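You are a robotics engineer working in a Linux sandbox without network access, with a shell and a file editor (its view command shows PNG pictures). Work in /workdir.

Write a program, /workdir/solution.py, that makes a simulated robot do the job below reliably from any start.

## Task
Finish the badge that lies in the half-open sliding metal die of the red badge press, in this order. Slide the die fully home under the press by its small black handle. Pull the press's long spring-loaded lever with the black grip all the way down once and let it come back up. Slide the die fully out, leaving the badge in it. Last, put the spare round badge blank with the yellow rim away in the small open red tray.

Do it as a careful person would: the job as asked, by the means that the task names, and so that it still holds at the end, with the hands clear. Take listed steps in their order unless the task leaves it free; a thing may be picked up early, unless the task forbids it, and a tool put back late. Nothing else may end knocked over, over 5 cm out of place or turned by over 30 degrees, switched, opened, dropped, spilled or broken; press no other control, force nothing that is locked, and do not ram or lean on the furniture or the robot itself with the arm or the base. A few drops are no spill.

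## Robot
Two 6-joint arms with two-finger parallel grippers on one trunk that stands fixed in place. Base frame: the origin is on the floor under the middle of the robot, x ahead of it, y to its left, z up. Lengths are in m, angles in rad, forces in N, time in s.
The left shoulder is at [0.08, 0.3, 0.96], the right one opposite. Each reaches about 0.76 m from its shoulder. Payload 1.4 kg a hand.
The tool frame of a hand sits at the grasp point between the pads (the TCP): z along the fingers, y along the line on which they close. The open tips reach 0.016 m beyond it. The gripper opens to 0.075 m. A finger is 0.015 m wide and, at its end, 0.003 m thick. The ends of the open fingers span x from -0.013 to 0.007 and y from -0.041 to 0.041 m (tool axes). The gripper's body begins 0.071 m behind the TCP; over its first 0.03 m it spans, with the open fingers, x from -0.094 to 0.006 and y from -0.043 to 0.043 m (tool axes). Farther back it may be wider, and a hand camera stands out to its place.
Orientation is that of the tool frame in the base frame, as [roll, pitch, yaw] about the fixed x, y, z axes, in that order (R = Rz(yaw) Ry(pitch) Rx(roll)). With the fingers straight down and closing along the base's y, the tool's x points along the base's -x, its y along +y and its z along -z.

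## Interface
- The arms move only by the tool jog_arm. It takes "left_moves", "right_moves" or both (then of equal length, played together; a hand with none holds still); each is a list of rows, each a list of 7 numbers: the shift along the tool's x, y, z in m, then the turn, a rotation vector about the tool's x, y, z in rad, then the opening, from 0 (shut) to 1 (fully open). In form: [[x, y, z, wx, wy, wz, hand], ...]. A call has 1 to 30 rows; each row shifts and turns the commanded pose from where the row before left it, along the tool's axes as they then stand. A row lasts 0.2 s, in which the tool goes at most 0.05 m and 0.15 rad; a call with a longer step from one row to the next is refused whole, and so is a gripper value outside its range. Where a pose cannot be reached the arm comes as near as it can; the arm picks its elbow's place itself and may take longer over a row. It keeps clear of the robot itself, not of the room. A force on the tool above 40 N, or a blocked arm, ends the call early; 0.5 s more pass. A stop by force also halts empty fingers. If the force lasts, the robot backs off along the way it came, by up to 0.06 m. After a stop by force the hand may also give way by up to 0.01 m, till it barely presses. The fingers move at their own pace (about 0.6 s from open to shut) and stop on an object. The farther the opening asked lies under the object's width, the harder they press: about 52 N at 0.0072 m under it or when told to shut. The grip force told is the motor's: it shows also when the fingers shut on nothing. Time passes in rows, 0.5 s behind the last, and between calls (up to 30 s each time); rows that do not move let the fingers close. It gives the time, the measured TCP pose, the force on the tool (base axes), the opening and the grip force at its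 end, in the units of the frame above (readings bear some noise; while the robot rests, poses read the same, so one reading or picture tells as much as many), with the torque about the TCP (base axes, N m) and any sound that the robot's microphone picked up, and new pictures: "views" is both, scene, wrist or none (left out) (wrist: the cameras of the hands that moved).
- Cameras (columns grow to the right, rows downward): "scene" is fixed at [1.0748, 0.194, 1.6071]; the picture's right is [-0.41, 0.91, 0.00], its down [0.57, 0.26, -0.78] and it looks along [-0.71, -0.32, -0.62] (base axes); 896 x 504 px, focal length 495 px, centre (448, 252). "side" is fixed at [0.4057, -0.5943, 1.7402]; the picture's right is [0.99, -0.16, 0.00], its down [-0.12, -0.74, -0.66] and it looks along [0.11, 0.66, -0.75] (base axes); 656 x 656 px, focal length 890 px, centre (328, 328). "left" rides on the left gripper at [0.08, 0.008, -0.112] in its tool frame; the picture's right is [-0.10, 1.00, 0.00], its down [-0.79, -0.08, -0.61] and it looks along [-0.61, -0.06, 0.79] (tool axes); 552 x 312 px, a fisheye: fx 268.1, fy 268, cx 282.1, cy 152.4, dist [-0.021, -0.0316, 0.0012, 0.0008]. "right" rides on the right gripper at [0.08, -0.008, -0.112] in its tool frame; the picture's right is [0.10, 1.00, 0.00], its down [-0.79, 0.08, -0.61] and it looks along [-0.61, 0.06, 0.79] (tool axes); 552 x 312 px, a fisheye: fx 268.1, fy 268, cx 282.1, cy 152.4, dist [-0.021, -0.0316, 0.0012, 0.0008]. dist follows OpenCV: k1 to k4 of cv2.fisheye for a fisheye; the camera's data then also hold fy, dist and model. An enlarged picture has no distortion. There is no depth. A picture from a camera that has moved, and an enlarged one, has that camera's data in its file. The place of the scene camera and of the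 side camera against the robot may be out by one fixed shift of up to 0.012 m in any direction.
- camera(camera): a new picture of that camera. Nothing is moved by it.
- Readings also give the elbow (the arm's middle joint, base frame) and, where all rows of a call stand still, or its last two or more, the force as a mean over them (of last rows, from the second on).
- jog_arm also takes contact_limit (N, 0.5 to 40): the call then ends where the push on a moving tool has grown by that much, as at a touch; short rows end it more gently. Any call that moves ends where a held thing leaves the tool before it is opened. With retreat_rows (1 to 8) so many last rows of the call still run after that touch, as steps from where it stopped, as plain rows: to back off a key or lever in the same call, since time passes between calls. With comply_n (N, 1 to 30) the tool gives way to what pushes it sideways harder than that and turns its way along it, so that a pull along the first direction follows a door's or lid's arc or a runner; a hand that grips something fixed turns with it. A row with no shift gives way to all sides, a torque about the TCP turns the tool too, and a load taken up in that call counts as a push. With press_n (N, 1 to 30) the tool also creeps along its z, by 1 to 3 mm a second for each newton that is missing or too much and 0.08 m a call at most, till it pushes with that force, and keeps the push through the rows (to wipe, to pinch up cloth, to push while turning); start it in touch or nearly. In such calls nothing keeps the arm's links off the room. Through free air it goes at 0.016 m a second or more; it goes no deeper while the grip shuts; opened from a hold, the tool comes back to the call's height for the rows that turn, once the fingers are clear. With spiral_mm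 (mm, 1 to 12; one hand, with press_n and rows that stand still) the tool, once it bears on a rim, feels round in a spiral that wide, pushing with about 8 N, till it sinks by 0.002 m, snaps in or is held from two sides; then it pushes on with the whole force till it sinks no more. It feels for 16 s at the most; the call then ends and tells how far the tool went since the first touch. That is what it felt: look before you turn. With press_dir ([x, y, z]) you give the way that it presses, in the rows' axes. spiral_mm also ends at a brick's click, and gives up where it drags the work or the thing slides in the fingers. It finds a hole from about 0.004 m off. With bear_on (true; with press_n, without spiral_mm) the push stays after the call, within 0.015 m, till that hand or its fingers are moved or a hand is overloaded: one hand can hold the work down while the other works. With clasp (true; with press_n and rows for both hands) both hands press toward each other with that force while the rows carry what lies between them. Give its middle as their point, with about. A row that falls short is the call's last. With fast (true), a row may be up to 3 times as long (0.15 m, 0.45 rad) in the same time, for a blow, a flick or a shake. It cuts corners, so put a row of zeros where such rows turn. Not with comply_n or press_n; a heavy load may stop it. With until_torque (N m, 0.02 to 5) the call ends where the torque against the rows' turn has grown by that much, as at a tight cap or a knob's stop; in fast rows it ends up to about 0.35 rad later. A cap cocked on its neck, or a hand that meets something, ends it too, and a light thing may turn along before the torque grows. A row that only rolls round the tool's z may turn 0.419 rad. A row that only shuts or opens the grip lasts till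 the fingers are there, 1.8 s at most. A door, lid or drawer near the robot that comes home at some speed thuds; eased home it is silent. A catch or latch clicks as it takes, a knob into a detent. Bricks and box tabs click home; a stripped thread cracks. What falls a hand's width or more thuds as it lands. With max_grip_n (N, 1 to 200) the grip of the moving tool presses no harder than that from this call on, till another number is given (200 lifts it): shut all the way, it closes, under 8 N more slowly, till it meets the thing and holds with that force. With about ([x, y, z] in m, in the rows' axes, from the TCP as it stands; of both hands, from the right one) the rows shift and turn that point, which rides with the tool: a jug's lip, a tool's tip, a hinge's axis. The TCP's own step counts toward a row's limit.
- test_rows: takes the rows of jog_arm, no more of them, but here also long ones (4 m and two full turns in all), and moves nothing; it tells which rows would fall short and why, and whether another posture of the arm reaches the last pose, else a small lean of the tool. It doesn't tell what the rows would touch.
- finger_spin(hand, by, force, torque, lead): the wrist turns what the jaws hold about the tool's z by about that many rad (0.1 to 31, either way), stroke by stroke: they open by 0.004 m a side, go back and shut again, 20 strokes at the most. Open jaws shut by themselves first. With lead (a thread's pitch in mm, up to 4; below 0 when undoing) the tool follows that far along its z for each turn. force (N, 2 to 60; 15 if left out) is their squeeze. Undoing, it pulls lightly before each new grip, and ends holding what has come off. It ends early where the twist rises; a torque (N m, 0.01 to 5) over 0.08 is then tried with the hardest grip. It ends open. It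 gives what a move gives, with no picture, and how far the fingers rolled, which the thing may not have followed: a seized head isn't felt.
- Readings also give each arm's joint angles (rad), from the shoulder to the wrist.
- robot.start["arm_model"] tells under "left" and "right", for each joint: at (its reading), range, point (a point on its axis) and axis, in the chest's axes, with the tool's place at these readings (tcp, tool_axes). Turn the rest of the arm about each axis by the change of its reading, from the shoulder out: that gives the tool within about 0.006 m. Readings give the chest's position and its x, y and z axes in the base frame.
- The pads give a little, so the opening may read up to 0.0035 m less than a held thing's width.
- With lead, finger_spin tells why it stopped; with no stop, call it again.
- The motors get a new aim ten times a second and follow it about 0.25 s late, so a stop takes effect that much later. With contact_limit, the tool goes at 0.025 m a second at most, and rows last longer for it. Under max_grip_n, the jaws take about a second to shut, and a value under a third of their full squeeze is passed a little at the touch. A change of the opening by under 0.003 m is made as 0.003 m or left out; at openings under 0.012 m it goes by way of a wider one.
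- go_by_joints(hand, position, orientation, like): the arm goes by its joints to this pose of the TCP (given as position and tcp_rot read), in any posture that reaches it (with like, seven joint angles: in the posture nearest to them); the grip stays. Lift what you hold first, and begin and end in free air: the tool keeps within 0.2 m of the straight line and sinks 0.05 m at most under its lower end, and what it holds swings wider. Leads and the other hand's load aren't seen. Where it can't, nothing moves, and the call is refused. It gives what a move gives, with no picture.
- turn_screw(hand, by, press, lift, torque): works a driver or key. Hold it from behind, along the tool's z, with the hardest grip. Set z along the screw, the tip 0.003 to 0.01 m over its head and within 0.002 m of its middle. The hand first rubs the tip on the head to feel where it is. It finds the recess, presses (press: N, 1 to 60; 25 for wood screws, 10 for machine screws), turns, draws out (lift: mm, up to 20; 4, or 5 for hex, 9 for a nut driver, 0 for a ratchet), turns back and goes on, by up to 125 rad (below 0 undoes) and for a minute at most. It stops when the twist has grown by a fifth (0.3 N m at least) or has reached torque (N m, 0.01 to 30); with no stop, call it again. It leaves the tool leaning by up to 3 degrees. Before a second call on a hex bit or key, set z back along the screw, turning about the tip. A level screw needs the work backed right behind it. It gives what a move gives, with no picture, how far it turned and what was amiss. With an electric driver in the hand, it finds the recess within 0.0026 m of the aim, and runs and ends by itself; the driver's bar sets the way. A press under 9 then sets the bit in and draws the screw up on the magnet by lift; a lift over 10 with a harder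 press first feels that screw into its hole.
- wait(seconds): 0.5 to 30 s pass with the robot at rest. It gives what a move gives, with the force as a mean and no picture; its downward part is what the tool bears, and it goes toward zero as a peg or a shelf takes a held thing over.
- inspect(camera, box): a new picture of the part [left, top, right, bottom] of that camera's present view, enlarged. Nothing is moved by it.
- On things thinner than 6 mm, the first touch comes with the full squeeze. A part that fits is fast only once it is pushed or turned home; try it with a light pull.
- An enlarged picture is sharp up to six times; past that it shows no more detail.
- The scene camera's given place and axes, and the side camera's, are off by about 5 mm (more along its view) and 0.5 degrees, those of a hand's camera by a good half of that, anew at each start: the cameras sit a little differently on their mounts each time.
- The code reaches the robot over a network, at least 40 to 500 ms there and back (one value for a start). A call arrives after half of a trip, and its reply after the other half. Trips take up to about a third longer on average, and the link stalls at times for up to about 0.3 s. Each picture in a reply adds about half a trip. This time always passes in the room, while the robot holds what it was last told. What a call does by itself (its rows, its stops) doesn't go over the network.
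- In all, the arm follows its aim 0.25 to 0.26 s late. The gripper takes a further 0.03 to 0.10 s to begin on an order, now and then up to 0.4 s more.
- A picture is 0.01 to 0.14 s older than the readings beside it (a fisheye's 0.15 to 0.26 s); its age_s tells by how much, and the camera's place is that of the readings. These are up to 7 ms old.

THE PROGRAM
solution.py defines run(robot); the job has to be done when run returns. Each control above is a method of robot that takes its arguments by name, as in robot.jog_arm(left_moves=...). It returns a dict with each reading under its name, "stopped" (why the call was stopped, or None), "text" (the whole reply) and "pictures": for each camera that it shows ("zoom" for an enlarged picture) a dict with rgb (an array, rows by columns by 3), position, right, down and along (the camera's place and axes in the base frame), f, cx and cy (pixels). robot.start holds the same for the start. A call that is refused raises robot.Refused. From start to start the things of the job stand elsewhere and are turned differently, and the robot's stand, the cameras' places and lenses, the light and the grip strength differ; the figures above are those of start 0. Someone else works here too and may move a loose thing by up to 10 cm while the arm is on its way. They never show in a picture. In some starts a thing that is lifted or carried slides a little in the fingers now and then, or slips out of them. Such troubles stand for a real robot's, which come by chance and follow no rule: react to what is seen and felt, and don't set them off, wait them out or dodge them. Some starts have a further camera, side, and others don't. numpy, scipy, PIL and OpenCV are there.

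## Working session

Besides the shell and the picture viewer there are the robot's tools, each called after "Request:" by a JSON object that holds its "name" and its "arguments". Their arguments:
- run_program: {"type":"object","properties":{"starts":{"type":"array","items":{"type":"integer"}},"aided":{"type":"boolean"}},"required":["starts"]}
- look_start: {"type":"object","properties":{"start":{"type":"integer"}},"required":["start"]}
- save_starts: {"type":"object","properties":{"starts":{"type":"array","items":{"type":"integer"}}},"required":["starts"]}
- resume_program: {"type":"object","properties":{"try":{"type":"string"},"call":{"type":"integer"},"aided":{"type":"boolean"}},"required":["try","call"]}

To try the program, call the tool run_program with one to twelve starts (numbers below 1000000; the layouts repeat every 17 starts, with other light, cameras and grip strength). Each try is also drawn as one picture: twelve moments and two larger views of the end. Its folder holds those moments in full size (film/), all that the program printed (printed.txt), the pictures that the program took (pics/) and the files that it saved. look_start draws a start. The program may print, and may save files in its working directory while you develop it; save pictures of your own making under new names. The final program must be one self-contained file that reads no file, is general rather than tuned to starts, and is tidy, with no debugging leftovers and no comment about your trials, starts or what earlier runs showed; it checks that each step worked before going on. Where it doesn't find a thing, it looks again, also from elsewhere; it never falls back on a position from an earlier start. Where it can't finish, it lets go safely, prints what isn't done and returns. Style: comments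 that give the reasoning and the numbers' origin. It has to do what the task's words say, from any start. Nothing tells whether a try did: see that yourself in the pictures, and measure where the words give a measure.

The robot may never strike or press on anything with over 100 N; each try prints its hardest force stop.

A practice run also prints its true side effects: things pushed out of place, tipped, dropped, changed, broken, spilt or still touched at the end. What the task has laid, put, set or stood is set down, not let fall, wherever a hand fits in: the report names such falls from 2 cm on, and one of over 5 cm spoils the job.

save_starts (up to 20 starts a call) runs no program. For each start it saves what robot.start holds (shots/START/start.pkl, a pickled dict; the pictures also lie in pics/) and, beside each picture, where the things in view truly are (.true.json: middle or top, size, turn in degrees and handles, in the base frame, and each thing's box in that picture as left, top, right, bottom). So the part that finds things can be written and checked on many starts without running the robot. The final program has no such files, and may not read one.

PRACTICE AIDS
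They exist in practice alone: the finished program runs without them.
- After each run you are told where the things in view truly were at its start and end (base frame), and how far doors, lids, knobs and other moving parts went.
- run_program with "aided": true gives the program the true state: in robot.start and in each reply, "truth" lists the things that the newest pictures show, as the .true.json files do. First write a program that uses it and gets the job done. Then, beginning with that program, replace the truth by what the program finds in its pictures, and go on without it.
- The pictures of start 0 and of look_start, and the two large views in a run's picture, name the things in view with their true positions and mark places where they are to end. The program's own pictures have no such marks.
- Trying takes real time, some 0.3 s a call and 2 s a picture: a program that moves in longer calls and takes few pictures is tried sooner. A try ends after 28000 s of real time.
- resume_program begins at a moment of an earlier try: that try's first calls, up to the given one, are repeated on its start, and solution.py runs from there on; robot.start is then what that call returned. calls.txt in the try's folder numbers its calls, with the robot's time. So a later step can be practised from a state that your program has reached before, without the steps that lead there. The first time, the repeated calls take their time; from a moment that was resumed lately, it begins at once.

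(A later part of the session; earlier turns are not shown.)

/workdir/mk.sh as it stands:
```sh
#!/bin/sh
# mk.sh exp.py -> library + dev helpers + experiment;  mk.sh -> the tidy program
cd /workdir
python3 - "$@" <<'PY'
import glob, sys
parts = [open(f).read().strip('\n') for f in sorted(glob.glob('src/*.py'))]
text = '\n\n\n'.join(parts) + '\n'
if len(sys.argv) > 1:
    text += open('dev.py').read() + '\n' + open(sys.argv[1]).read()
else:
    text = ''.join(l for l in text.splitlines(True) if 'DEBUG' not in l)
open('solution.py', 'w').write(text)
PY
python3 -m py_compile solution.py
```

Request:
{"name": "run_program", "arguments": {"starts": [63,64,65,66,67,68,69,70,71,73], "aided": true}}

```text
start 63: the program crashed; ended at 0 s after 1 calls; force stops 0; side effects: badge press lever was not taken as far as it goes; picture: runs/014_start63/film.png
truly, at the start (base frame, m): badge die middle [0.622, -0.141, 0.773], slid to 0.05 (shut 0.0, open 0.085); badge press lever middle [0.624, -0.144, 1.045], turned to -0.0 degrees (shut 0.0, open 60.0); badge blank middle [0.332, 0.081, 0.753], turned -38.0 degrees; badge tin middle [0.483, -0.005, 0.765], turned -65.0 degrees; badge blank middle [0.558, 0.317, 0.753], turned -45.0 degrees; badge blank middle [0.626, -0.145, 0.784], turned -45.0 degrees; press ram middle [0.661, -0.18, 0.828], slid to 0.0 (shut -0.001, open 0.022); half deck middle [0.622, 0.127, 0.756], turned -139.0 degrees; half deck middle [0.728, 0.233, 0.756], turned -131.0 degrees; night drawer middle [0.553, 0.182, 0.489], slid to 0.0 (shut 0.0, open 0.27)
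truly, at the end (base frame, m): badge die middle [0.622, -0.141, 0.773], slid to 0.05 (shut 0.0, open 0.085); badge press lever middle [0.624, -0.144, 1.045], turned to -0.0 degrees (shut 0.0, open 60.0); badge blank middle [0.332, 0.081, 0.753], turned -38.0 degrees; badge tin middle [0.483, -0.005, 0.765], turned -65.0 degrees; badge blank middle [0.558, 0.317, 0.753], turned -45.0 degrees; badge blank middle [0.626, -0.145, 0.784], turned -45.0 degrees; press ram middle [0.661, -0.18, 0.828], slid to 0.0 (shut -0.001, open 0.022); half deck middle [0.622, 0.127, 0.756], turned -139.0 degrees; half deck middle [0.728, 0.233, 0.756], turned -131.0 degrees; night drawer middle [0.553, 0.182, 0.489], slid to 0.0 (shut 0.0, open 0.27)
truly, parts that move: badge die slides from 0 (shut) to 85 (open) mm: 50 at the start, 50 to 50 on the way, 50 at the end; badge press lever turns from 0 (shut) to 60 (open) degrees: -0 at the start, -0 to -0 on the way, -0 at the end; press ram slides from -1 (shut) to 22 (open) mm: 0 at the start, 0 to 0 on the way, 0 at the end; night drawer slides from 0 (shut) to 270 (open) mm: 0 at the start, 0 to 0 on the way, 0 at the end
Traceback (most recent call last):
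  File "solution.py", line 1156, in run
    _run(robot)
    ~~~~^^^^^^^
  File "solution.py", line 1087, in run
    at_work = press = Press(robot, hands)
                      ~~~~~^^^^^^^^^^^^^^
  File "solution.py", line 705, in __init__
    self.frame, self.slide = search(robot, hands, find_press, "the press"), HALF_OPEN
                             ~~~~~~^^^^^^^^^^^^^^^^^^^^^^^^^^^^^^^^^^^^^^^
  File "solution.py", line 663, in search
    found = find(fixed_views(robot))
                 ~~~~~~~~~~~^^^^^^^
  File "solution.py", line 658, in fixed_views
    return [View(robot.camera(camera=name)["pictures"][name]) for name in names]
                 ~~~~~~~~~~~~^^^^^^^^^^^^^
  File "solution.py", line 1149, in logged
    print('  ## truth', r['t'], t['name'], c, t.get('yaw'))
                        ~^^^^^
KeyError: 't'

start 64: the program crashed; ended at 0 s after 1 calls; force stops 0; side effects: badge press lever was not taken as far as it goes; picture: runs/014_start64/film.png
truly, at the start (base frame, m): badge die middle [0.622, -0.141, 0.773], slid to 0.05 (shut 0.0, open 0.085); badge press lever middle [0.624, -0.144, 1.045], turned to -0.0 degrees (shut 0.0, open 60.0); badge blank middle [0.331, 0.187, 0.753], turned 19.0 degrees; badge tin middle [0.466, 0.008, 0.765], turned 132.0 degrees; badge blank middle [0.544, 0.375, 0.753], turned -45.0 degrees; half deck middle [0.607, 0.185, 0.756], turned -139.0 degrees; badge blank middle [0.626, -0.145, 0.784], turned -45.0 degrees; press ram middle [0.661, -0.18, 0.828], slid to 0.0 (shut -0.001, open 0.022); half deck middle [0.713, 0.291, 0.756], turned -131.0 degrees; night drawer middle [0.553, 0.182, 0.489], slid to 0.0 (shut 0.0, open 0.27)
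truly, at the end (base frame, m): badge die middle [0.622, -0.141, 0.773], slid to 0.05 (shut 0.0, open 0.085); badge press lever middle [0.624, -0.144, 1.045], turned to -0.0 degrees (shut 0.0, open 60.0); badge blank middle [0.331, 0.187, 0.753], turned 19.0 degrees; badge tin middle [0.466, 0.008, 0.765], turned 132.0 degrees; badge blank middle [0.544, 0.375, 0.753], turned -45.0 degrees; half deck middle [0.607, 0.185, 0.756], turned -139.0 degrees; badge blank middle [0.626, -0.145, 0.784], turned -45.0 degrees; press ram middle [0.661, -0.18, 0.828], slid to 0.0 (shut -0.001, open 0.022); half deck middle [0.713, 0.291, 0.756], turned -131.0 degrees; night drawer middle [0.553, 0.182, 0.489], slid to 0.0 (shut 0.0, open 0.27)
truly, parts that move: badge die slides from 0 (shut) to 85 (open) mm: 50 at the start, 50 to 50 on the way, 50 at the end; badge press lever turns from 0 (shut) to 60 (open) degrees: -0 at the start, -0 to -0 on the way, -0 at the end; press ram slides from -1 (shut) to 22 (open) mm: 0 at the start, 0 to 0 on the way, 0 at the end; night drawer slides from 0 (shut) to 270 (open) mm: 0 at the start, 0 to 0 on the way, 0 at the end
Traceback (most recent call last):
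  File "solution.py", line 1156, in run
    _run(robot)
    ~~~~^^^^^^^
  File "solution.py", line 1087, in run
    at_work = press = Press(robot, hands)
                      ~~~~~^^^^^^^^^^^^^^
  File "solution.py", line 705, in __init__
    self.frame, self.slide = search(robot, hands, find_press, "the press"), HALF_OPEN
                             ~~~~~~^^^^^^^^^^^^^^^^^^^^^^^^^^^^^^^^^^^^^^^
  File "solution.py", line 663, in search
    found = find(fixed_views(robot))
                 ~~~~~~~~~~~^^^^^^^
  File "solution.py", line 658, in fixed_views
    return [View(robot.camera(camera=name)["pictures"][name]) for name in names]
                 ~~~~~~~~~~~~^^^^^^^^^^^^^
  File "solution.py", line 1149, in logged
    print('  ## truth', r['t'], t['name'], c, t.get('yaw'))
                        ~^^^^^
KeyError: 't'

start 65: the program crashed; ended at 0 s after 1 calls; force stops 0; side effects: badge press lever was not taken as far as it goes; picture: runs/014_start65/film.png
truly, at the start (base frame, m): badge die middle [0.622, -0.141, 0.773], slid to 0.05 (shut 0.0, open 0.085); badge press lever middle [0.624, -0.144, 1.045], turned to -0.0 degrees (shut 0.0, open 60.0); badge blank middle [0.323, 0.032, 0.753], turned -56.0 degrees; badge tin middle [0.485, -0.03, 0.765], turned -91.0 degrees; badge blank middle [0.601, 0.318, 0.753], turned -45.0 degrees; badge blank middle [0.626, -0.145, 0.784], turned -45.0 degrees; press ram middle [0.661, -0.18, 0.828], slid to 0.0 (shut -0.001, open 0.022); half deck middle [0.665, 0.127, 0.756], turned -139.0 degrees; half deck middle [0.771, 0.233, 0.756], turned -131.0 degrees; night drawer middle [0.553, 0.182, 0.489], slid to 0.0 (shut 0.0, open 0.27)
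truly, at the end (base frame, m): badge die middle [0.622, -0.141, 0.773], slid to 0.05 (shut 0.0, open 0.085); badge press lever middle [0.624, -0.144, 1.045], turned to -0.0 degrees (shut 0.0, open 60.0); badge blank middle [0.323, 0.032, 0.753], turned -56.0 degrees; badge tin middle [0.485, -0.03, 0.765], turned -91.0 degrees; badge blank middle [0.601, 0.318, 0.753], turned -45.0 degrees; badge blank middle [0.626, -0.145, 0.784], turned -45.0 degrees; press ram middle [0.661, -0.18, 0.828], slid to 0.0 (shut -0.001, open 0.022); half deck middle [0.665, 0.127, 0.756], turned -139.0 degrees; half deck middle [0.771, 0.233, 0.756], turned -131.0 degrees; night drawer middle [0.553, 0.182, 0.489], slid to 0.0 (shut 0.0, open 0.27)
truly, parts that move: badge die slides from 0 (shut) to 85 (open) mm: 50 at the start, 50 to 50 on the way, 50 at the end; badge press lever turns from 0 (shut) to 60 (open) degrees: -0 at the start, -0 to -0 on the way, -0 at the end; press ram slides from -1 (shut) to 22 (open) mm: 0 at the start, 0 to 0 on the way, 0 at the end; night drawer slides from 0 (shut) to 270 (open) mm: 0 at the start, 0 to 0 on the way, 0 at the end
Traceback (most recent call last):
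  File "solution.py", line 1156, in run
    _run(robot)
    ~~~~^^^^^^^
  File "solution.py", line 1087, in run
    at_work = press = Press(robot, hands)
                      ~~~~~^^^^^^^^^^^^^^
  File "solution.py", line 705, in __init__
    self.frame, self.slide = search(robot, hands, find_press, "the press"), HALF_OPEN
                             ~~~~~~^^^^^^^^^^^^^^^^^^^^^^^^^^^^^^^^^^^^^^^
  File "solution.py", line 663, in search
    found = find(fixed_views(robot))
                 ~~~~~~~~~~~^^^^^^^
  File "solution.py", line 658, in fixed_views
    return [View(robot.camera(camera=name)["pictures"][name]) for name in names]
                 ~~~~~~~~~~~~^^^^^^^^^^^^^
  File "solution.py", line 1149, in logged
    print('  ## truth', r['t'], t['name'], c, t.get('yaw'))
                        ~^^^^^
KeyError: 't'

start 66: the program crashed; ended at 0 s after 1 calls; force stops 0; side effects: badge press lever was not taken as far as it goes; picture: runs/014_start66/film.png
truly, at the start (base frame, m): badge die middle [0.586, -0.106, 0.773], slid to 0.05 (shut 0.0, open 0.085); badge press lever middle [0.589, -0.108, 1.045], turned to -0.0 degrees (shut 0.0, open 60.0); badge blank middle [0.376, 0.018, 0.753], turned 4.0 degrees; badge tin middle [0.466, 0.141, 0.765], turned -27.0 degrees; badge blank middle [0.569, 0.351, 0.753], turned -45.0 degrees; press ram middle [0.626, -0.145, 0.828], slid to 0.0 (shut -0.001, open 0.022); badge blank middle [0.59, -0.11, 0.784], turned -45.0 degrees; half deck middle [0.632, 0.16, 0.756], turned -139.0 degrees; half deck middle [0.738, 0.266, 0.756], turned -131.0 degrees; night drawer middle [0.518, 0.218, 0.489], slid to 0.0 (shut 0.0, open 0.27); nickel coin middle [0.804, 0.39, 0.755], turned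 -48.0 degrees
truly, at the end (base frame, m): badge die middle [0.586, -0.106, 0.773], slid to 0.05 (shut 0.0, open 0.085); badge press lever middle [0.589, -0.108, 1.045], turned to -0.0 degrees (shut 0.0, open 60.0); badge blank middle [0.376, 0.018, 0.753], turned 4.0 degrees; badge tin middle [0.466, 0.141, 0.765], turned -27.0 degrees; badge blank middle [0.569, 0.351, 0.753], turned -45.0 degrees; press ram middle [0.626, -0.145, 0.828], slid to 0.0 (shut -0.001, open 0.022); badge blank middle [0.59, -0.11, 0.784], turned -45.0 degrees; half deck middle [0.632, 0.16, 0.756], turned -139.0 degrees; half deck middle [0.738, 0.266, 0.756], turned -131.0 degrees; night drawer middle [0.518, 0.218, 0.489], slid to 0.0 (shut 0.0, open 0.27); nickel coin middle [0.804, 0.39, 0.755], turned -48.0 degrees
truly, parts that move: badge die slides from 0 (shut) to 85 (open) mm: 50 at the start, 50 to 50 on the way, 50 at the end; badge press lever turns from 0 (shut) to 60 (open) degrees: -0 at the start, -0 to -0 on the way, -0 at the end; press ram slides from -1 (shut) to 22 (open) mm: 0 at the start, 0 to 0 on the way, 0 at the end; night drawer slides from 0 (shut) to 270 (open) mm: 0 at the start, 0 to 0 on the way, 0 at the end
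Traceback (most recent call last):
  File "solution.py", line 1156, in run
    _run(robot)
    ~~~~^^^^^^^
  File "solution.py", line 1087, in run
    at_work = press = Press(robot, hands)
                      ~~~~~^^^^^^^^^^^^^^
  File "solution.py", line 705, in __init__
    self.frame, self.slide = search(robot, hands, find_press, "the press"), HALF_OPEN
                             ~~~~~~^^^^^^^^^^^^^^^^^^^^^^^^^^^^^^^^^^^^^^^
  File "solution.py", line 663, in search
    found = find(fixed_views(robot))
                 ~~~~~~~~~~~^^^^^^^
  File "solution.py", line 658, in fixed_views
    return [View(robot.camera(camera=name)["pictures"][name]) for name in names]
                 ~~~~~~~~~~~~^^^^^^^^^^^^^
  File "solution.py", line 1149, in logged
    print('  ## truth', r['t'], t['name'], c, t.get('yaw'))
                        ~^^^^^
KeyError: 't'

start 67: the program crashed; ended at 0 s after 1 calls; force stops 0; side effects: badge press lever was not taken as far as it goes; picture: runs/014_start67/film.png
truly, at the start (base frame, m): badge die middle [0.622, -0.141, 0.773], slid to 0.05 (shut 0.0, open 0.085); badge press lever middle [0.624, -0.144, 1.045], turned to -0.0 degrees (shut 0.0, open 60.0); badge blank middle [0.391, 0.132, 0.753], turned -65.0 degrees; badge tin middle [0.443, -0.008, 0.765], turned 75.0 degrees; badge blank middle [0.547, 0.307, 0.753], turned -45.0 degrees; badge blank middle [0.626, -0.145, 0.784], turned -45.0 degrees; press ram middle [0.661, -0.18, 0.828], slid to 0.0 (shut -0.001, open 0.022); half deck middle [0.611, 0.116, 0.756], turned -139.0 degrees; half deck middle [0.717, 0.222, 0.756], turned -131.0 degrees; night drawer middle [0.553, 0.182, 0.489], slid to 0.0 (shut 0.0, open 0.27)
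truly, at the end (base frame, m): badge die middle [0.622, -0.141, 0.773], slid to 0.05 (shut 0.0, open 0.085); badge press lever middle [0.624, -0.144, 1.045], turned to -0.0 degrees (shut 0.0, open 60.0); badge blank middle [0.391, 0.132, 0.753], turned -65.0 degrees; badge tin middle [0.443, -0.008, 0.765], turned 75.0 degrees; badge blank middle [0.547, 0.307, 0.753], turned -45.0 degrees; badge blank middle [0.626, -0.145, 0.784], turned -45.0 degrees; press ram middle [0.661, -0.18, 0.828], slid to 0.0 (shut -0.001, open 0.022); half deck middle [0.611, 0.116, 0.756], turned -139.0 degrees; half deck middle [0.717, 0.222, 0.756], turned -131.0 degrees; night drawer middle [0.553, 0.182, 0.489], slid to 0.0 (shut 0.0, open 0.27)
truly, parts that move: badge die slides from 0 (shut) to 85 (open) mm: 50 at the start, 50 to 50 on the way, 50 at the end; badge press lever turns from 0 (shut) to 60 (open) degrees: -0 at the start, -0 to -0 on the way, -0 at the end; press ram slides from -1 (shut) to 22 (open) mm: 0 at the start, 0 to 0 on the way, 0 at the end; night drawer slides from 0 (shut) to 270 (open) mm: 0 at the start, 0 to 0 on the way, 0 at the end
Traceback (most recent call last):
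  File "solution.py", line 1156, in run
    _run(robot)
    ~~~~^^^^^^^
  File "solution.py", line 1087, in run
    at_work = press = Press(robot, hands)
                      ~~~~~^^^^^^^^^^^^^^
  File "solution.py", line 705, in __init__
    self.frame, self.slide = search(robot, hands, find_press, "the press"), HALF_OPEN
                             ~~~~~~^^^^^^^^^^^^^^^^^^^^^^^^^^^^^^^^^^^^^^^
  File "solution.py", line 663, in search
    found = find(fixed_views(robot))
                 ~~~~~~~~~~~^^^^^^^
  File "solution.py", line 658, in fixed_views
    return [View(robot.camera(camera=name)["pictures"][name]) for name in names]
                 ~~~~~~~~~~~~^^^^^^^^^^^^^
  File "solution.py", line 1149, in logged
    print('  ## truth', r['t'], t['name'], c, t.get('yaw'))
                        ~^^^^^
KeyError: 't'

start 68: the program crashed; ended at 1 s after 1 calls; force stops 0; side effects: badge press lever was not taken as far as it goes; picture: runs/014_start68/film.png
truly, at the start (base frame, m): badge die middle [0.657, -0.176, 0.773], slid to 0.05 (shut 0.0, open 0.085); badge press lever middle [0.66, -0.179, 1.045], turned to -0.0 degrees (shut 0.0, open 60.0); badge blank middle [0.354, 0.036, 0.753], turned -168.0 degrees; badge tin middle [0.542, 0.03, 0.765], turned 110.0 degrees; badge blank middle [0.655, 0.344, 0.753], turned -45.0 degrees; badge blank middle [0.661, -0.18, 0.784], turned -45.0 degrees; press ram middle [0.697, -0.216, 0.828], slid to 0.0 (shut -0.001, open 0.022); half deck middle [0.718, 0.153, 0.756], turned -139.0 degrees; half deck middle [0.824, 0.259, 0.756], turned -131.0 degrees
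truly, at the end (base frame, m): badge die middle [0.657, -0.176, 0.773], slid to 0.05 (shut 0.0, open 0.085); badge press lever middle [0.66, -0.179, 1.045], turned to -0.0 degrees (shut 0.0, open 60.0); badge blank middle [0.354, 0.036, 0.753], turned -168.0 degrees; badge tin middle [0.542, 0.03, 0.765], turned 110.0 degrees; badge blank middle [0.655, 0.344, 0.753], turned -45.0 degrees; badge blank middle [0.661, -0.18, 0.784], turned -45.0 degrees; press ram middle [0.697, -0.216, 0.828], slid to 0.0 (shut -0.001, open 0.022); half deck middle [0.718, 0.153, 0.756], turned -139.0 degrees; half deck middle [0.824, 0.259, 0.756], turned -131.0 degrees
truly, parts that move: badge die slides from 0 (shut) to 85 (open) mm: 50 at the start, 50 to 50 on the way, 50 at the end; badge press lever turns from 0 (shut) to 60 (open) degrees: -0 at the start, -0 to -0 on the way, -0 at the end; press ram slides from -1 (shut) to 22 (open) mm: 0 at the start, 0 to 0 on the way, 0 at the end
Traceback (most recent call last):
  File "solution.py", line 1156, in run
    _run(robot)
    ~~~~^^^^^^^
  File "solution.py", line 1087, in run
    at_work = press = Press(robot, hands)
                      ~~~~~^^^^^^^^^^^^^^
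  File "solution.py", line 705, in __init__
    self.frame, self.slide = search(robot, hands, find_press, "the press"), HALF_OPEN
                             ~~~~~~^^^^^^^^^^^^^^^^^^^^^^^^^^^^^^^^^^^^^^^
  File "solution.py", line 663, in search
    found = find(fixed_views(robot))
                 ~~~~~~~~~~~^^^^^^^
  File "solution.py", line 658, in fixed_views
    return [View(robot.camera(camera=name)["pictures"][name]) for name in names]
                 ~~~~~~~~~~~~^^^^^^^^^^^^^
  File "solution.py", line 1149, in logged
    print('  ## truth', r['t'], t['name'], c, t.get('yaw'))
                        ~^^^^^
KeyError: 't'

start 69: the program crashed; ended at 1 s after 1 calls; force stops 0; side effects: badge press lever was not taken as far as it goes; picture: runs/014_start69/film.png
truly, at the start (base frame, m): badge die middle [0.657, -0.106, 0.773], slid to 0.05 (shut 0.0, open 0.085); badge press lever middle [0.66, -0.108, 1.045], turned to -0.0 degrees (shut 0.0, open 60.0); badge blank middle [0.465, 0.059, 0.753], turned 150.0 degrees; badge tin middle [0.586, 0.105, 0.765], turned -79.0 degrees; badge blank middle [0.655, 0.334, 0.753], turned -45.0 degrees; badge blank middle [0.661, -0.11, 0.784], turned -45.0 degrees; press ram middle [0.697, -0.145, 0.828], slid to 0.0 (shut -0.001, open 0.022); half deck middle [0.719, 0.144, 0.756], turned -139.0 degrees; night drawer middle [0.589, 0.218, 0.489], slid to 0.0 (shut 0.0, open 0.27)
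truly, at the end (base frame, m): badge die middle [0.657, -0.106, 0.773], slid to 0.05 (shut 0.0, open 0.085); badge press lever middle [0.66, -0.108, 1.045], turned to -0.0 degrees (shut 0.0, open 60.0); badge blank middle [0.465, 0.059, 0.753], turned 150.0 degrees; badge tin middle [0.586, 0.105, 0.765], turned -79.0 degrees; badge blank middle [0.655, 0.334, 0.753], turned -45.0 degrees; badge blank middle [0.661, -0.11, 0.784], turned -45.0 degrees; press ram middle [0.697, -0.145, 0.828], slid to 0.0 (shut -0.001, open 0.022); half deck middle [0.719, 0.144, 0.756], turned -139.0 degrees; night drawer middle [0.589, 0.218, 0.489], slid to 0.0 (shut 0.0, open 0.27)
truly, parts that move: badge die slides from 0 (shut) to 85 (open) mm: 50 at the start, 50 to 50 on the way, 50 at the end; badge press lever turns from 0 (shut) to 60 (open) degrees: -0 at the start, -0 to -0 on the way, -0 at the end; press ram slides from -1 (shut) to 22 (open) mm: 0 at the start, 0 to 0 on the way, 0 at the end; night drawer slides from 0 (shut) to 270 (open) mm: 0 at the start, 0 to 0 on the way, 0 at the end
Traceback (most recent call last):
  File "solution.py", line 1156, in run
    _run(robot)
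    ~~~~^^^^^^^
  File "solution.py", line 1087, in run
    at_work = press = Press(robot, hands)
                      ~~~~~^^^^^^^^^^^^^^
  File "solution.py", line 705, in __init__
    self.frame, self.slide = search(robot, hands, find_press, "the press"), HALF_OPEN
                             ~~~~~~^^^^^^^^^^^^^^^^^^^^^^^^^^^^^^^^^^^^^^^
  File "solution.py", line 663, in search
    found = find(fixed_views(robot))
                 ~~~~~~~~~~~^^^^^^^
  File "solution.py", line 658, in fixed_views
    return [View(robot.camera(camera=name)["pictures"][name]) for name in names]
                 ~~~~~~~~~~~~^^^^^^^^^^^^^
  File "solution.py", line 1149, in logged
    print('  ## truth', r['t'], t['name'], c, t.get('yaw'))
                        ~^^^^^
KeyError: 't'

start 70: the program crashed; ended at 0 s after 1 calls; force stops 0; side effects: badge press lever was not taken as far as it goes; picture: runs/014_start70/film.png
truly, at the start (base frame, m): badge die middle [0.622, -0.141, 0.773], slid to 0.05 (shut 0.0, open 0.085); badge press lever middle [0.624, -0.144, 1.045], turned to -0.0 degrees (shut 0.0, open 60.0); badge blank middle [0.327, 0.163, 0.753], turned 136.0 degrees; badge tin middle [0.502, -0.024, 0.765], turned 144.0 degrees; badge blank middle [0.555, 0.315, 0.753], turned -45.0 degrees; badge blank middle [0.626, -0.145, 0.784], turned -45.0 degrees; press ram middle [0.661, -0.18, 0.828], slid to 0.0 (shut -0.001, open 0.022); half deck middle [0.619, 0.124, 0.756], turned -139.0 degrees; half deck middle [0.725, 0.23, 0.756], turned -131.0 degrees; night drawer middle [0.553, 0.182, 0.489], slid to 0.0 (shut 0.0, open 0.27)
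truly, at the end (base frame, m): badge die middle [0.622, -0.141, 0.773], slid to 0.05 (shut 0.0, open 0.085); badge press lever middle [0.624, -0.144, 1.045], turned to -0.0 degrees (shut 0.0, open 60.0); badge blank middle [0.327, 0.163, 0.753], turned 136.0 degrees; badge tin middle [0.502, -0.024, 0.765], turned 144.0 degrees; badge blank middle [0.555, 0.315, 0.753], turned -45.0 degrees; badge blank middle [0.626, -0.145, 0.784], turned -45.0 degrees; press ram middle [0.661, -0.18, 0.828], slid to 0.0 (shut -0.001, open 0.022); half deck middle [0.619, 0.124, 0.756], turned -139.0 degrees; half deck middle [0.725, 0.23, 0.756], turned -131.0 degrees; night drawer middle [0.553, 0.182, 0.489], slid to 0.0 (shut 0.0, open 0.27)
truly, parts that move: badge die slides from 0 (shut) to 85 (open) mm: 50 at the start, 50 to 50 on the way, 50 at the end; badge press lever turns from 0 (shut) to 60 (open) degrees: -0 at the start, -0 to -0 on the way, -0 at the end; press ram slides from -1 (shut) to 22 (open) mm: 0 at the start, 0 to 0 on the way, 0 at the end; night drawer slides from 0 (shut) to 270 (open) mm: 0 at the start, 0 to 0 on the way, 0 at the end
Traceback (most recent call last):
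  File "solution.py", line 1156, in run
    _run(robot)
    ~~~~^^^^^^^
  File "solution.py", line 1087, in run
    at_work = press = Press(robot, hands)
                      ~~~~~^^^^^^^^^^^^^^
  File "solution.py", line 705, in __init__
    self.frame, self.slide = search(robot, hands, find_press, "the press"), HALF_OPEN
                             ~~~~~~^^^^^^^^^^^^^^^^^^^^^^^^^^^^^^^^^^^^^^^
  File "solution.py", line 663, in search
    found = find(fixed_views(robot))
                 ~~~~~~~~~~~^^^^^^^
  File "solution.py", line 658, in fixed_views
    return [View(robot.camera(camera=name)["pictures"][name]) for name in names]
                 ~~~~~~~~~~~~^^^^^^^^^^^^^
  File "solution.py", line 1149, in logged
    print('  ## truth', r['t'], t['name'], c, t.get('yaw'))
                        ~^^^^^
KeyError: 't'

start 71: the program crashed; ended at 0 s after 1 calls; force stops 0; side effects: badge press lever was not taken as far as it goes; picture: runs/014_start71/film.png
truly, at the start (base frame, m): badge die middle [0.657, -0.106, 0.773], slid to 0.05 (shut 0.0, open 0.085); badge press lever middle [0.66, -0.108, 1.045], turned to -0.0 degrees (shut 0.0, open 60.0); badge blank middle [0.459, 0.247, 0.753], turned -157.0 degrees; badge tin middle [0.482, 0.011, 0.765], turned -22.0 degrees; badge blank middle [0.565, 0.425, 0.753], turned -45.0 degrees; half deck middle [0.629, 0.234, 0.756], turned -139.0 degrees; badge blank middle [0.661, -0.11, 0.784], turned -45.0 degrees; press ram middle [0.697, -0.145, 0.828], slid to 0.0 (shut -0.001, open 0.022); half deck middle [0.735, 0.34, 0.756], turned -131.0 degrees
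truly, at the end (base frame, m): badge die middle [0.657, -0.106, 0.773], slid to 0.05 (shut 0.0, open 0.085); badge press lever middle [0.66, -0.108, 1.045], turned to -0.0 degrees (shut 0.0, open 60.0); badge blank middle [0.459, 0.247, 0.753], turned -157.0 degrees; badge tin middle [0.482, 0.011, 0.765], turned -22.0 degrees; badge blank middle [0.565, 0.425, 0.753], turned -45.0 degrees; half deck middle [0.629, 0.234, 0.756], turned -139.0 degrees; badge blank middle [0.661, -0.11, 0.784], turned -45.0 degrees; press ram middle [0.697, -0.145, 0.828], slid to 0.0 (shut -0.001, open 0.022); half deck middle [0.735, 0.34, 0.756], turned -131.0 degrees
truly, parts that move: badge die slides from 0 (shut) to 85 (open) mm: 50 at the start, 50 to 50 on the way, 50 at the end; badge press lever turns from 0 (shut) to 60 (open) degrees: -0 at the start, -0 to -0 on the way, -0 at the end; press ram slides from -1 (shut) to 22 (open) mm: 0 at the start, 0 to 0 on the way, 0 at the end
Traceback (most recent call last):
  File "solution.py", line 1156, in run
    _run(robot)
    ~~~~^^^^^^^
  File "solution.py", line 1087, in run
    at_work = press = Press(robot, hands)
                      ~~~~~^^^^^^^^^^^^^^
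  File "solution.py", line 705, in __init__
    self.frame, self.slide = search(robot, hands, find_press, "the press"), HALF_OPEN
                             ~~~~~~^^^^^^^^^^^^^^^^^^^^^^^^^^^^^^^^^^^^^^^
  File "solution.py", line 663, in search
    found = find(fixed_views(robot))
                 ~~~~~~~~~~~^^^^^^^
  File "solution.py", line 658, in fixed_views
    return [View(robot.camera(camera=name)["pictures"][name]) for name in names]
                 ~~~~~~~~~~~~^^^^^^^^^^^^^
  File "solution.py", line 1149, in logged
    print('  ## truth', r['t'], t['name'], c, t.get('yaw'))
                        ~^^^^^
KeyError: 't'

start 73: the program crashed; ended at 0 s after 1 calls; force stops 0; side effects: badge press lever was not taken as far as it goes; picture: runs/014_start73/film.png
truly, at the start (base frame, m): badge die middle [0.657, -0.176, 0.773], slid to 0.05 (shut 0.0, open 0.085); badge press lever middle [0.66, -0.179, 1.045], turned to -0.0 degrees (shut 0.0, open 60.0); badge blank middle [0.479, -0.052, 0.753], turned -124.0 degrees; badge tin middle [0.568, 0.128, 0.765], turned 73.0 degrees; badge blank middle [0.645, 0.274, 0.753], turned -45.0 degrees; badge blank middle [0.661, -0.18, 0.784], turned -45.0 degrees; press ram middle [0.697, -0.216, 0.828], slid to 0.0 (shut -0.001, open 0.022); half deck middle [0.709, 0.083, 0.756], turned -139.0 degrees; half deck middle [0.815, 0.19, 0.756], turned -131.0 degrees
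truly, at the end (base frame, m): badge die middle [0.657, -0.176, 0.773], slid to 0.05 (shut 0.0, open 0.085); badge press lever middle [0.66, -0.179, 1.045], turned to -0.0 degrees (shut 0.0, open 60.0); badge blank middle [0.479, -0.052, 0.753], turned -124.0 degrees; badge tin middle [0.568, 0.128, 0.765], turned 73.0 degrees; badge blank middle [0.645, 0.274, 0.753], turned -45.0 degrees; badge blank middle [0.661, -0.18, 0.784], turned -45.0 degrees; press ram middle [0.697, -0.216, 0.828], slid to 0.0 (shut -0.001, open 0.022); half deck middle [0.709, 0.083, 0.756], turned -139.0 degrees; half deck middle [0.815, 0.19, 0.756], turned -131.0 degrees
truly, parts that move: badge die slides from 0 (shut) to 85 (open) mm: 50 at the start, 50 to 50 on the way, 50 at the end; badge press lever turns from 0 (shut) to 60 (open) degrees: -0 at the start, -0 to -0 on the way, -0 at the end; press ram slides from -1 (shut) to 22 (open) mm: 0 at the start, 0 to 0 on the way, 0 at the end
Traceback (most recent call last):
  File "solution.py", line 1156, in run
    _run(robot)
    ~~~~^^^^^^^
  File "solution.py", line 1087, in run
    at_work = press = Press(robot, hands)
                      ~~~~~^^^^^^^^^^^^^^
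  File "solution.py", line 705, in __init__
    self.frame, self.slide = search(robot, hands, find_press, "the press"), HALF_OPEN
                             ~~~~~~^^^^^^^^^^^^^^^^^^^^^^^^^^^^^^^^^^^^^^^
  File "solution.py", line 663, in search
    found = find(fixed_views(robot))
                 ~~~~~~~~~~~^^^^^^^
  File "solution.py", line 658, in fixed_views
    return [View(robot.camera(camera=name)["pictures"][name]) for name in names]
                 ~~~~~~~~~~~~^^^^^^^^^^^^^
  File "solution.py", line 1149, in logged
    print('  ## truth', r['t'], t['name'], c, t.get('yaw'))
                        ~^^^^^
KeyError: 't'
```

```bash
cd /workdir && sed -i "s/print('  ## truth', r\['t'\], t\['name'\]/print('  ## truth', t['name']/" dev.py && rm -rf runs/014_* && ./mk.sh exp.py && python3 -m pyflakes solution.py 2>&1 | head
```

```text
python3.13: No module named pyflakes
```

Request:
{"name": "run_program", "arguments": {"starts": [63], "aided": true}}

```text
start 63: the program ran to its end; ended at 146 s after 98 calls; force stops 0; side effects: none; picture: runs/015_start63/film.png
truly, at the start (base frame, m): badge die middle [0.622, -0.141, 0.773], slid to 0.05 (shut 0.0, open 0.085); badge press lever middle [0.624, -0.144, 1.045], turned to -0.0 degrees (shut 0.0, open 60.0); badge blank middle [0.332, 0.081, 0.753], turned -38.0 degrees; badge tin middle [0.483, -0.005, 0.765], turned -65.0 degrees; badge blank middle [0.558, 0.317, 0.753], turned -45.0 degrees; badge blank middle [0.626, -0.145, 0.784], turned -45.0 degrees; press ram middle [0.661, -0.18, 0.828], slid to 0.0 (shut -0.001, open 0.022); half deck middle [0.622, 0.127, 0.756], turned -139.0 degrees; half deck middle [0.728, 0.233, 0.756], turned -131.0 degrees; night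 drawer middle [0.553, 0.182, 0.489], slid to 0.0 (shut 0.0, open 0.27)
truly, at the end (base frame, m): badge die middle [0.597, -0.116, 0.773], slid to 0.085 (shut 0.0, open 0.085); badge press lever middle [0.624, -0.144, 1.045], turned to -0.0 degrees (shut 0.0, open 60.0); badge blank middle [0.481, -0.004, 0.757], turned -36.0 degrees; badge tin middle [0.483, -0.005, 0.765], turned -65.0 degrees; badge blank middle [0.558, 0.317, 0.753], turned -45.0 degrees; badge blank middle [0.601, -0.12, 0.784], turned -45.0 degrees; press ram middle [0.661, -0.18, 0.828], slid to 0.0 (shut -0.001, open 0.022); half deck middle [0.622, 0.127, 0.756], turned -139.0 degrees; half deck middle [0.728, 0.233, 0.756], turned -131.0 degrees; night drawer middle [0.553, 0.182, 0.489], slid to 0.0 (shut 0.0, open 0.27)
truly, parts that move: badge die slides from 0 (shut) to 85 (open) mm: 50 at the start, -0 to 85 on the way, 85 at the end; badge press lever turns from 0 (shut) to 60 (open) degrees: -0 at the start, -0 to 57.3 on the way, -0 at the end; press ram slides from -1 (shut) to 22 (open) mm: 0 at the start, 0 to 19.1 on the way, 0 at the end; night drawer slides from 0 (shut) to 270 (open) mm: 0 at the start, 0 to 0 on the way, 0 at the end; card shuffler run button slides from 0 (shut) to 3 (open) mm: -0 at the start, -0 to -0 on the way, -0 at the end; shuffler drawer slides from 0 (shut) to 105 (open) mm: 0 at the start, 0 to 0 on the way, 0 at the end; card shuffler battery cover turns from 0 (shut) to 110 (open) degrees: -0 at the start, -0 to -0 on the way, -0 at the end
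Done: slide the die home
Done: pull the lever
Done: slide the die out
Done: put the blank in the tray
```

```bash
cd /workdir && ls runs | tail -5 && sed -n '/Done: slide the die out/,$p' runs/015_start63/log.txt | grep -v cand | cut -c1-170; grep '!!' runs/015_start63/log.txt | head
```

```text
012_start60
012_start61
012_start62
013_start61
015_start63
Done: slide the die out
found the tray [ 0.4858 -0.0022  0.75  ] 115.47357709726415
found the blank [0.3338 0.0812 0.75  ] -0.063613580013767
  axes left cost 0.01 room 0.043 tilt 20.0 heading -37.0
  axes left cost 0.0 room 0.039 tilt 10.0 heading -41.0
  axes left cost 0.01 room 0.05 tilt 20.0 heading -41.0
above      t 106.7 tcp [-34.1  28.2 128.3] lag [-0.2 -1.  -2. ] [0.2 0.7 0.4] F [ 2.6 -1.4 -0.2] w 0.0639 
  mount left [ 0.0036 -0.0001 -0.0001 -0.0008 -0.0006  0.0005] ((0.8888888888888888), 72)
  sight [0.3293 0.0768 0.75  ] -0.0 [ 0.0009  0.0025 -0.0028  0.0468 -0.0049  0.0087] [  1. 112.]
  tray now [ 0.4885 -0.0054  0.75  ] room 0.0530340220135829
above      t 109.2 tcp [-13.1  13.6  73.9] lag [ 3.9 -1.1  4.7] [ 0.2 -0.4  0.2] F [0.9 0.8 2.4] w 0.0639 
  sight [0.3284 0.0765 0.75  ] -0.0 [ 0.0002  0.0002 -0.0003  0.0003 -0.0002  0.0002] [  1. 112.]
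  tray now [0.4774 0.004  0.75  ] room 0.04472068632233821
above      t 111.4 tcp [-6.2  8.2 42.9] lag [3.  0.2 1.9] [ 0.1 -0.6  0.2] F [1.8 0.  0.4] w 0.0639 
  sight [0.3286 0.0761 0.75  ] -0.0 [ 0.0001  0.0002  0.      0.0027 -0.0011  0.0002] [  1. 112.]
  tray now [0.469  0.0221 0.75  ] room 0.03760033868830302
low        t 114.6 tcp [ 0.9 -1.4 12.2] lag [0.4 3.  0.6] [0.3 0.  0.3] F [-3.2  3.2  0.8] w 0.0639 
touch      t 117.6 tcp [ 0.6 -1.5 -0.8] lag [0.1 2.9 5.7] [ 0.4 -0.1  0.5] F [-3.4  3.9  4.5] w 0.0639 
closed     t 119.3 tcp [ 2.8 -3.6 -0.4] lag [2.3 0.8 6.1] [-0.1 -0.6  0.3] F [-3.2  1.6  4.9] w 0.0423 
lifted     t 121.1 tcp [-2.8  2.5 41.5] lag [-2.8  2.5 -5.5] [0.5 0.8 0.1] F [-0.5  0.2 -2.8] w 0.0423 
  axes left cost 0.02 room 0.057 tilt 20.0 heading -36.0
carry      t 123.8 tcp [-52.2  34.3  66.5] lag [-0.4 -2.7  2. ] [-0.2 -0.5 -0.3] F [-3.7  2.5  0.2] w 0.0423 
  ## truth badge blank [0.418 0.058 0.802] -34.0
found the tray [ 0.4863 -0.0035  0.75  ] 114.9802996982811
  axes left cost 0.01 room 0.045 tilt 20.0 heading -37.0
carry      t 127.8 tcp [-49.2  39.9  67.1] lag [1.8 1.8 2.6] [-0.3 -0.4  0.4] F [-2.9  3.2  0.4] w 0.0423 
  ## truth badge blank [0.439 0.04  0.802] -34.0
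  sight [ 0.4837 -0.0078  0.75  ] 115.0 [ 0.0012 -0.0008  0.0015  0.0046 -0.0176  0.0065] [ 0.75 39.  ]
carry      t 130.4 tcp [ 0.4  3.1 68.3] lag [3.4 0.9 3.8] [-0.2 -0.5  0.2] F [-5.4  3.4 -0.6] w 0.0423 
  ## truth badge blank [ 0.486 -0.003  0.801] -35.0
  sight [ 0.4866 -0.0091  0.75  ] 116.0 [-0.0012 -0.0024 -0.003  -0.0343  0.0533  0.0114] [ 0.96 47.  ]
down       t 135.2 tcp [-1.3  0.1 -0.5] lag [2.2 1.  5.5] [-0.3 -0.3  0.6] F [-5.6  5.3  1. ] w 0.0423 
  ## truth badge blank [ 0.481 -0.004  0.757] -36.0
  in tray [ 0.0078 -0.0022  0.    ]
Done: put the blank in the tray
```

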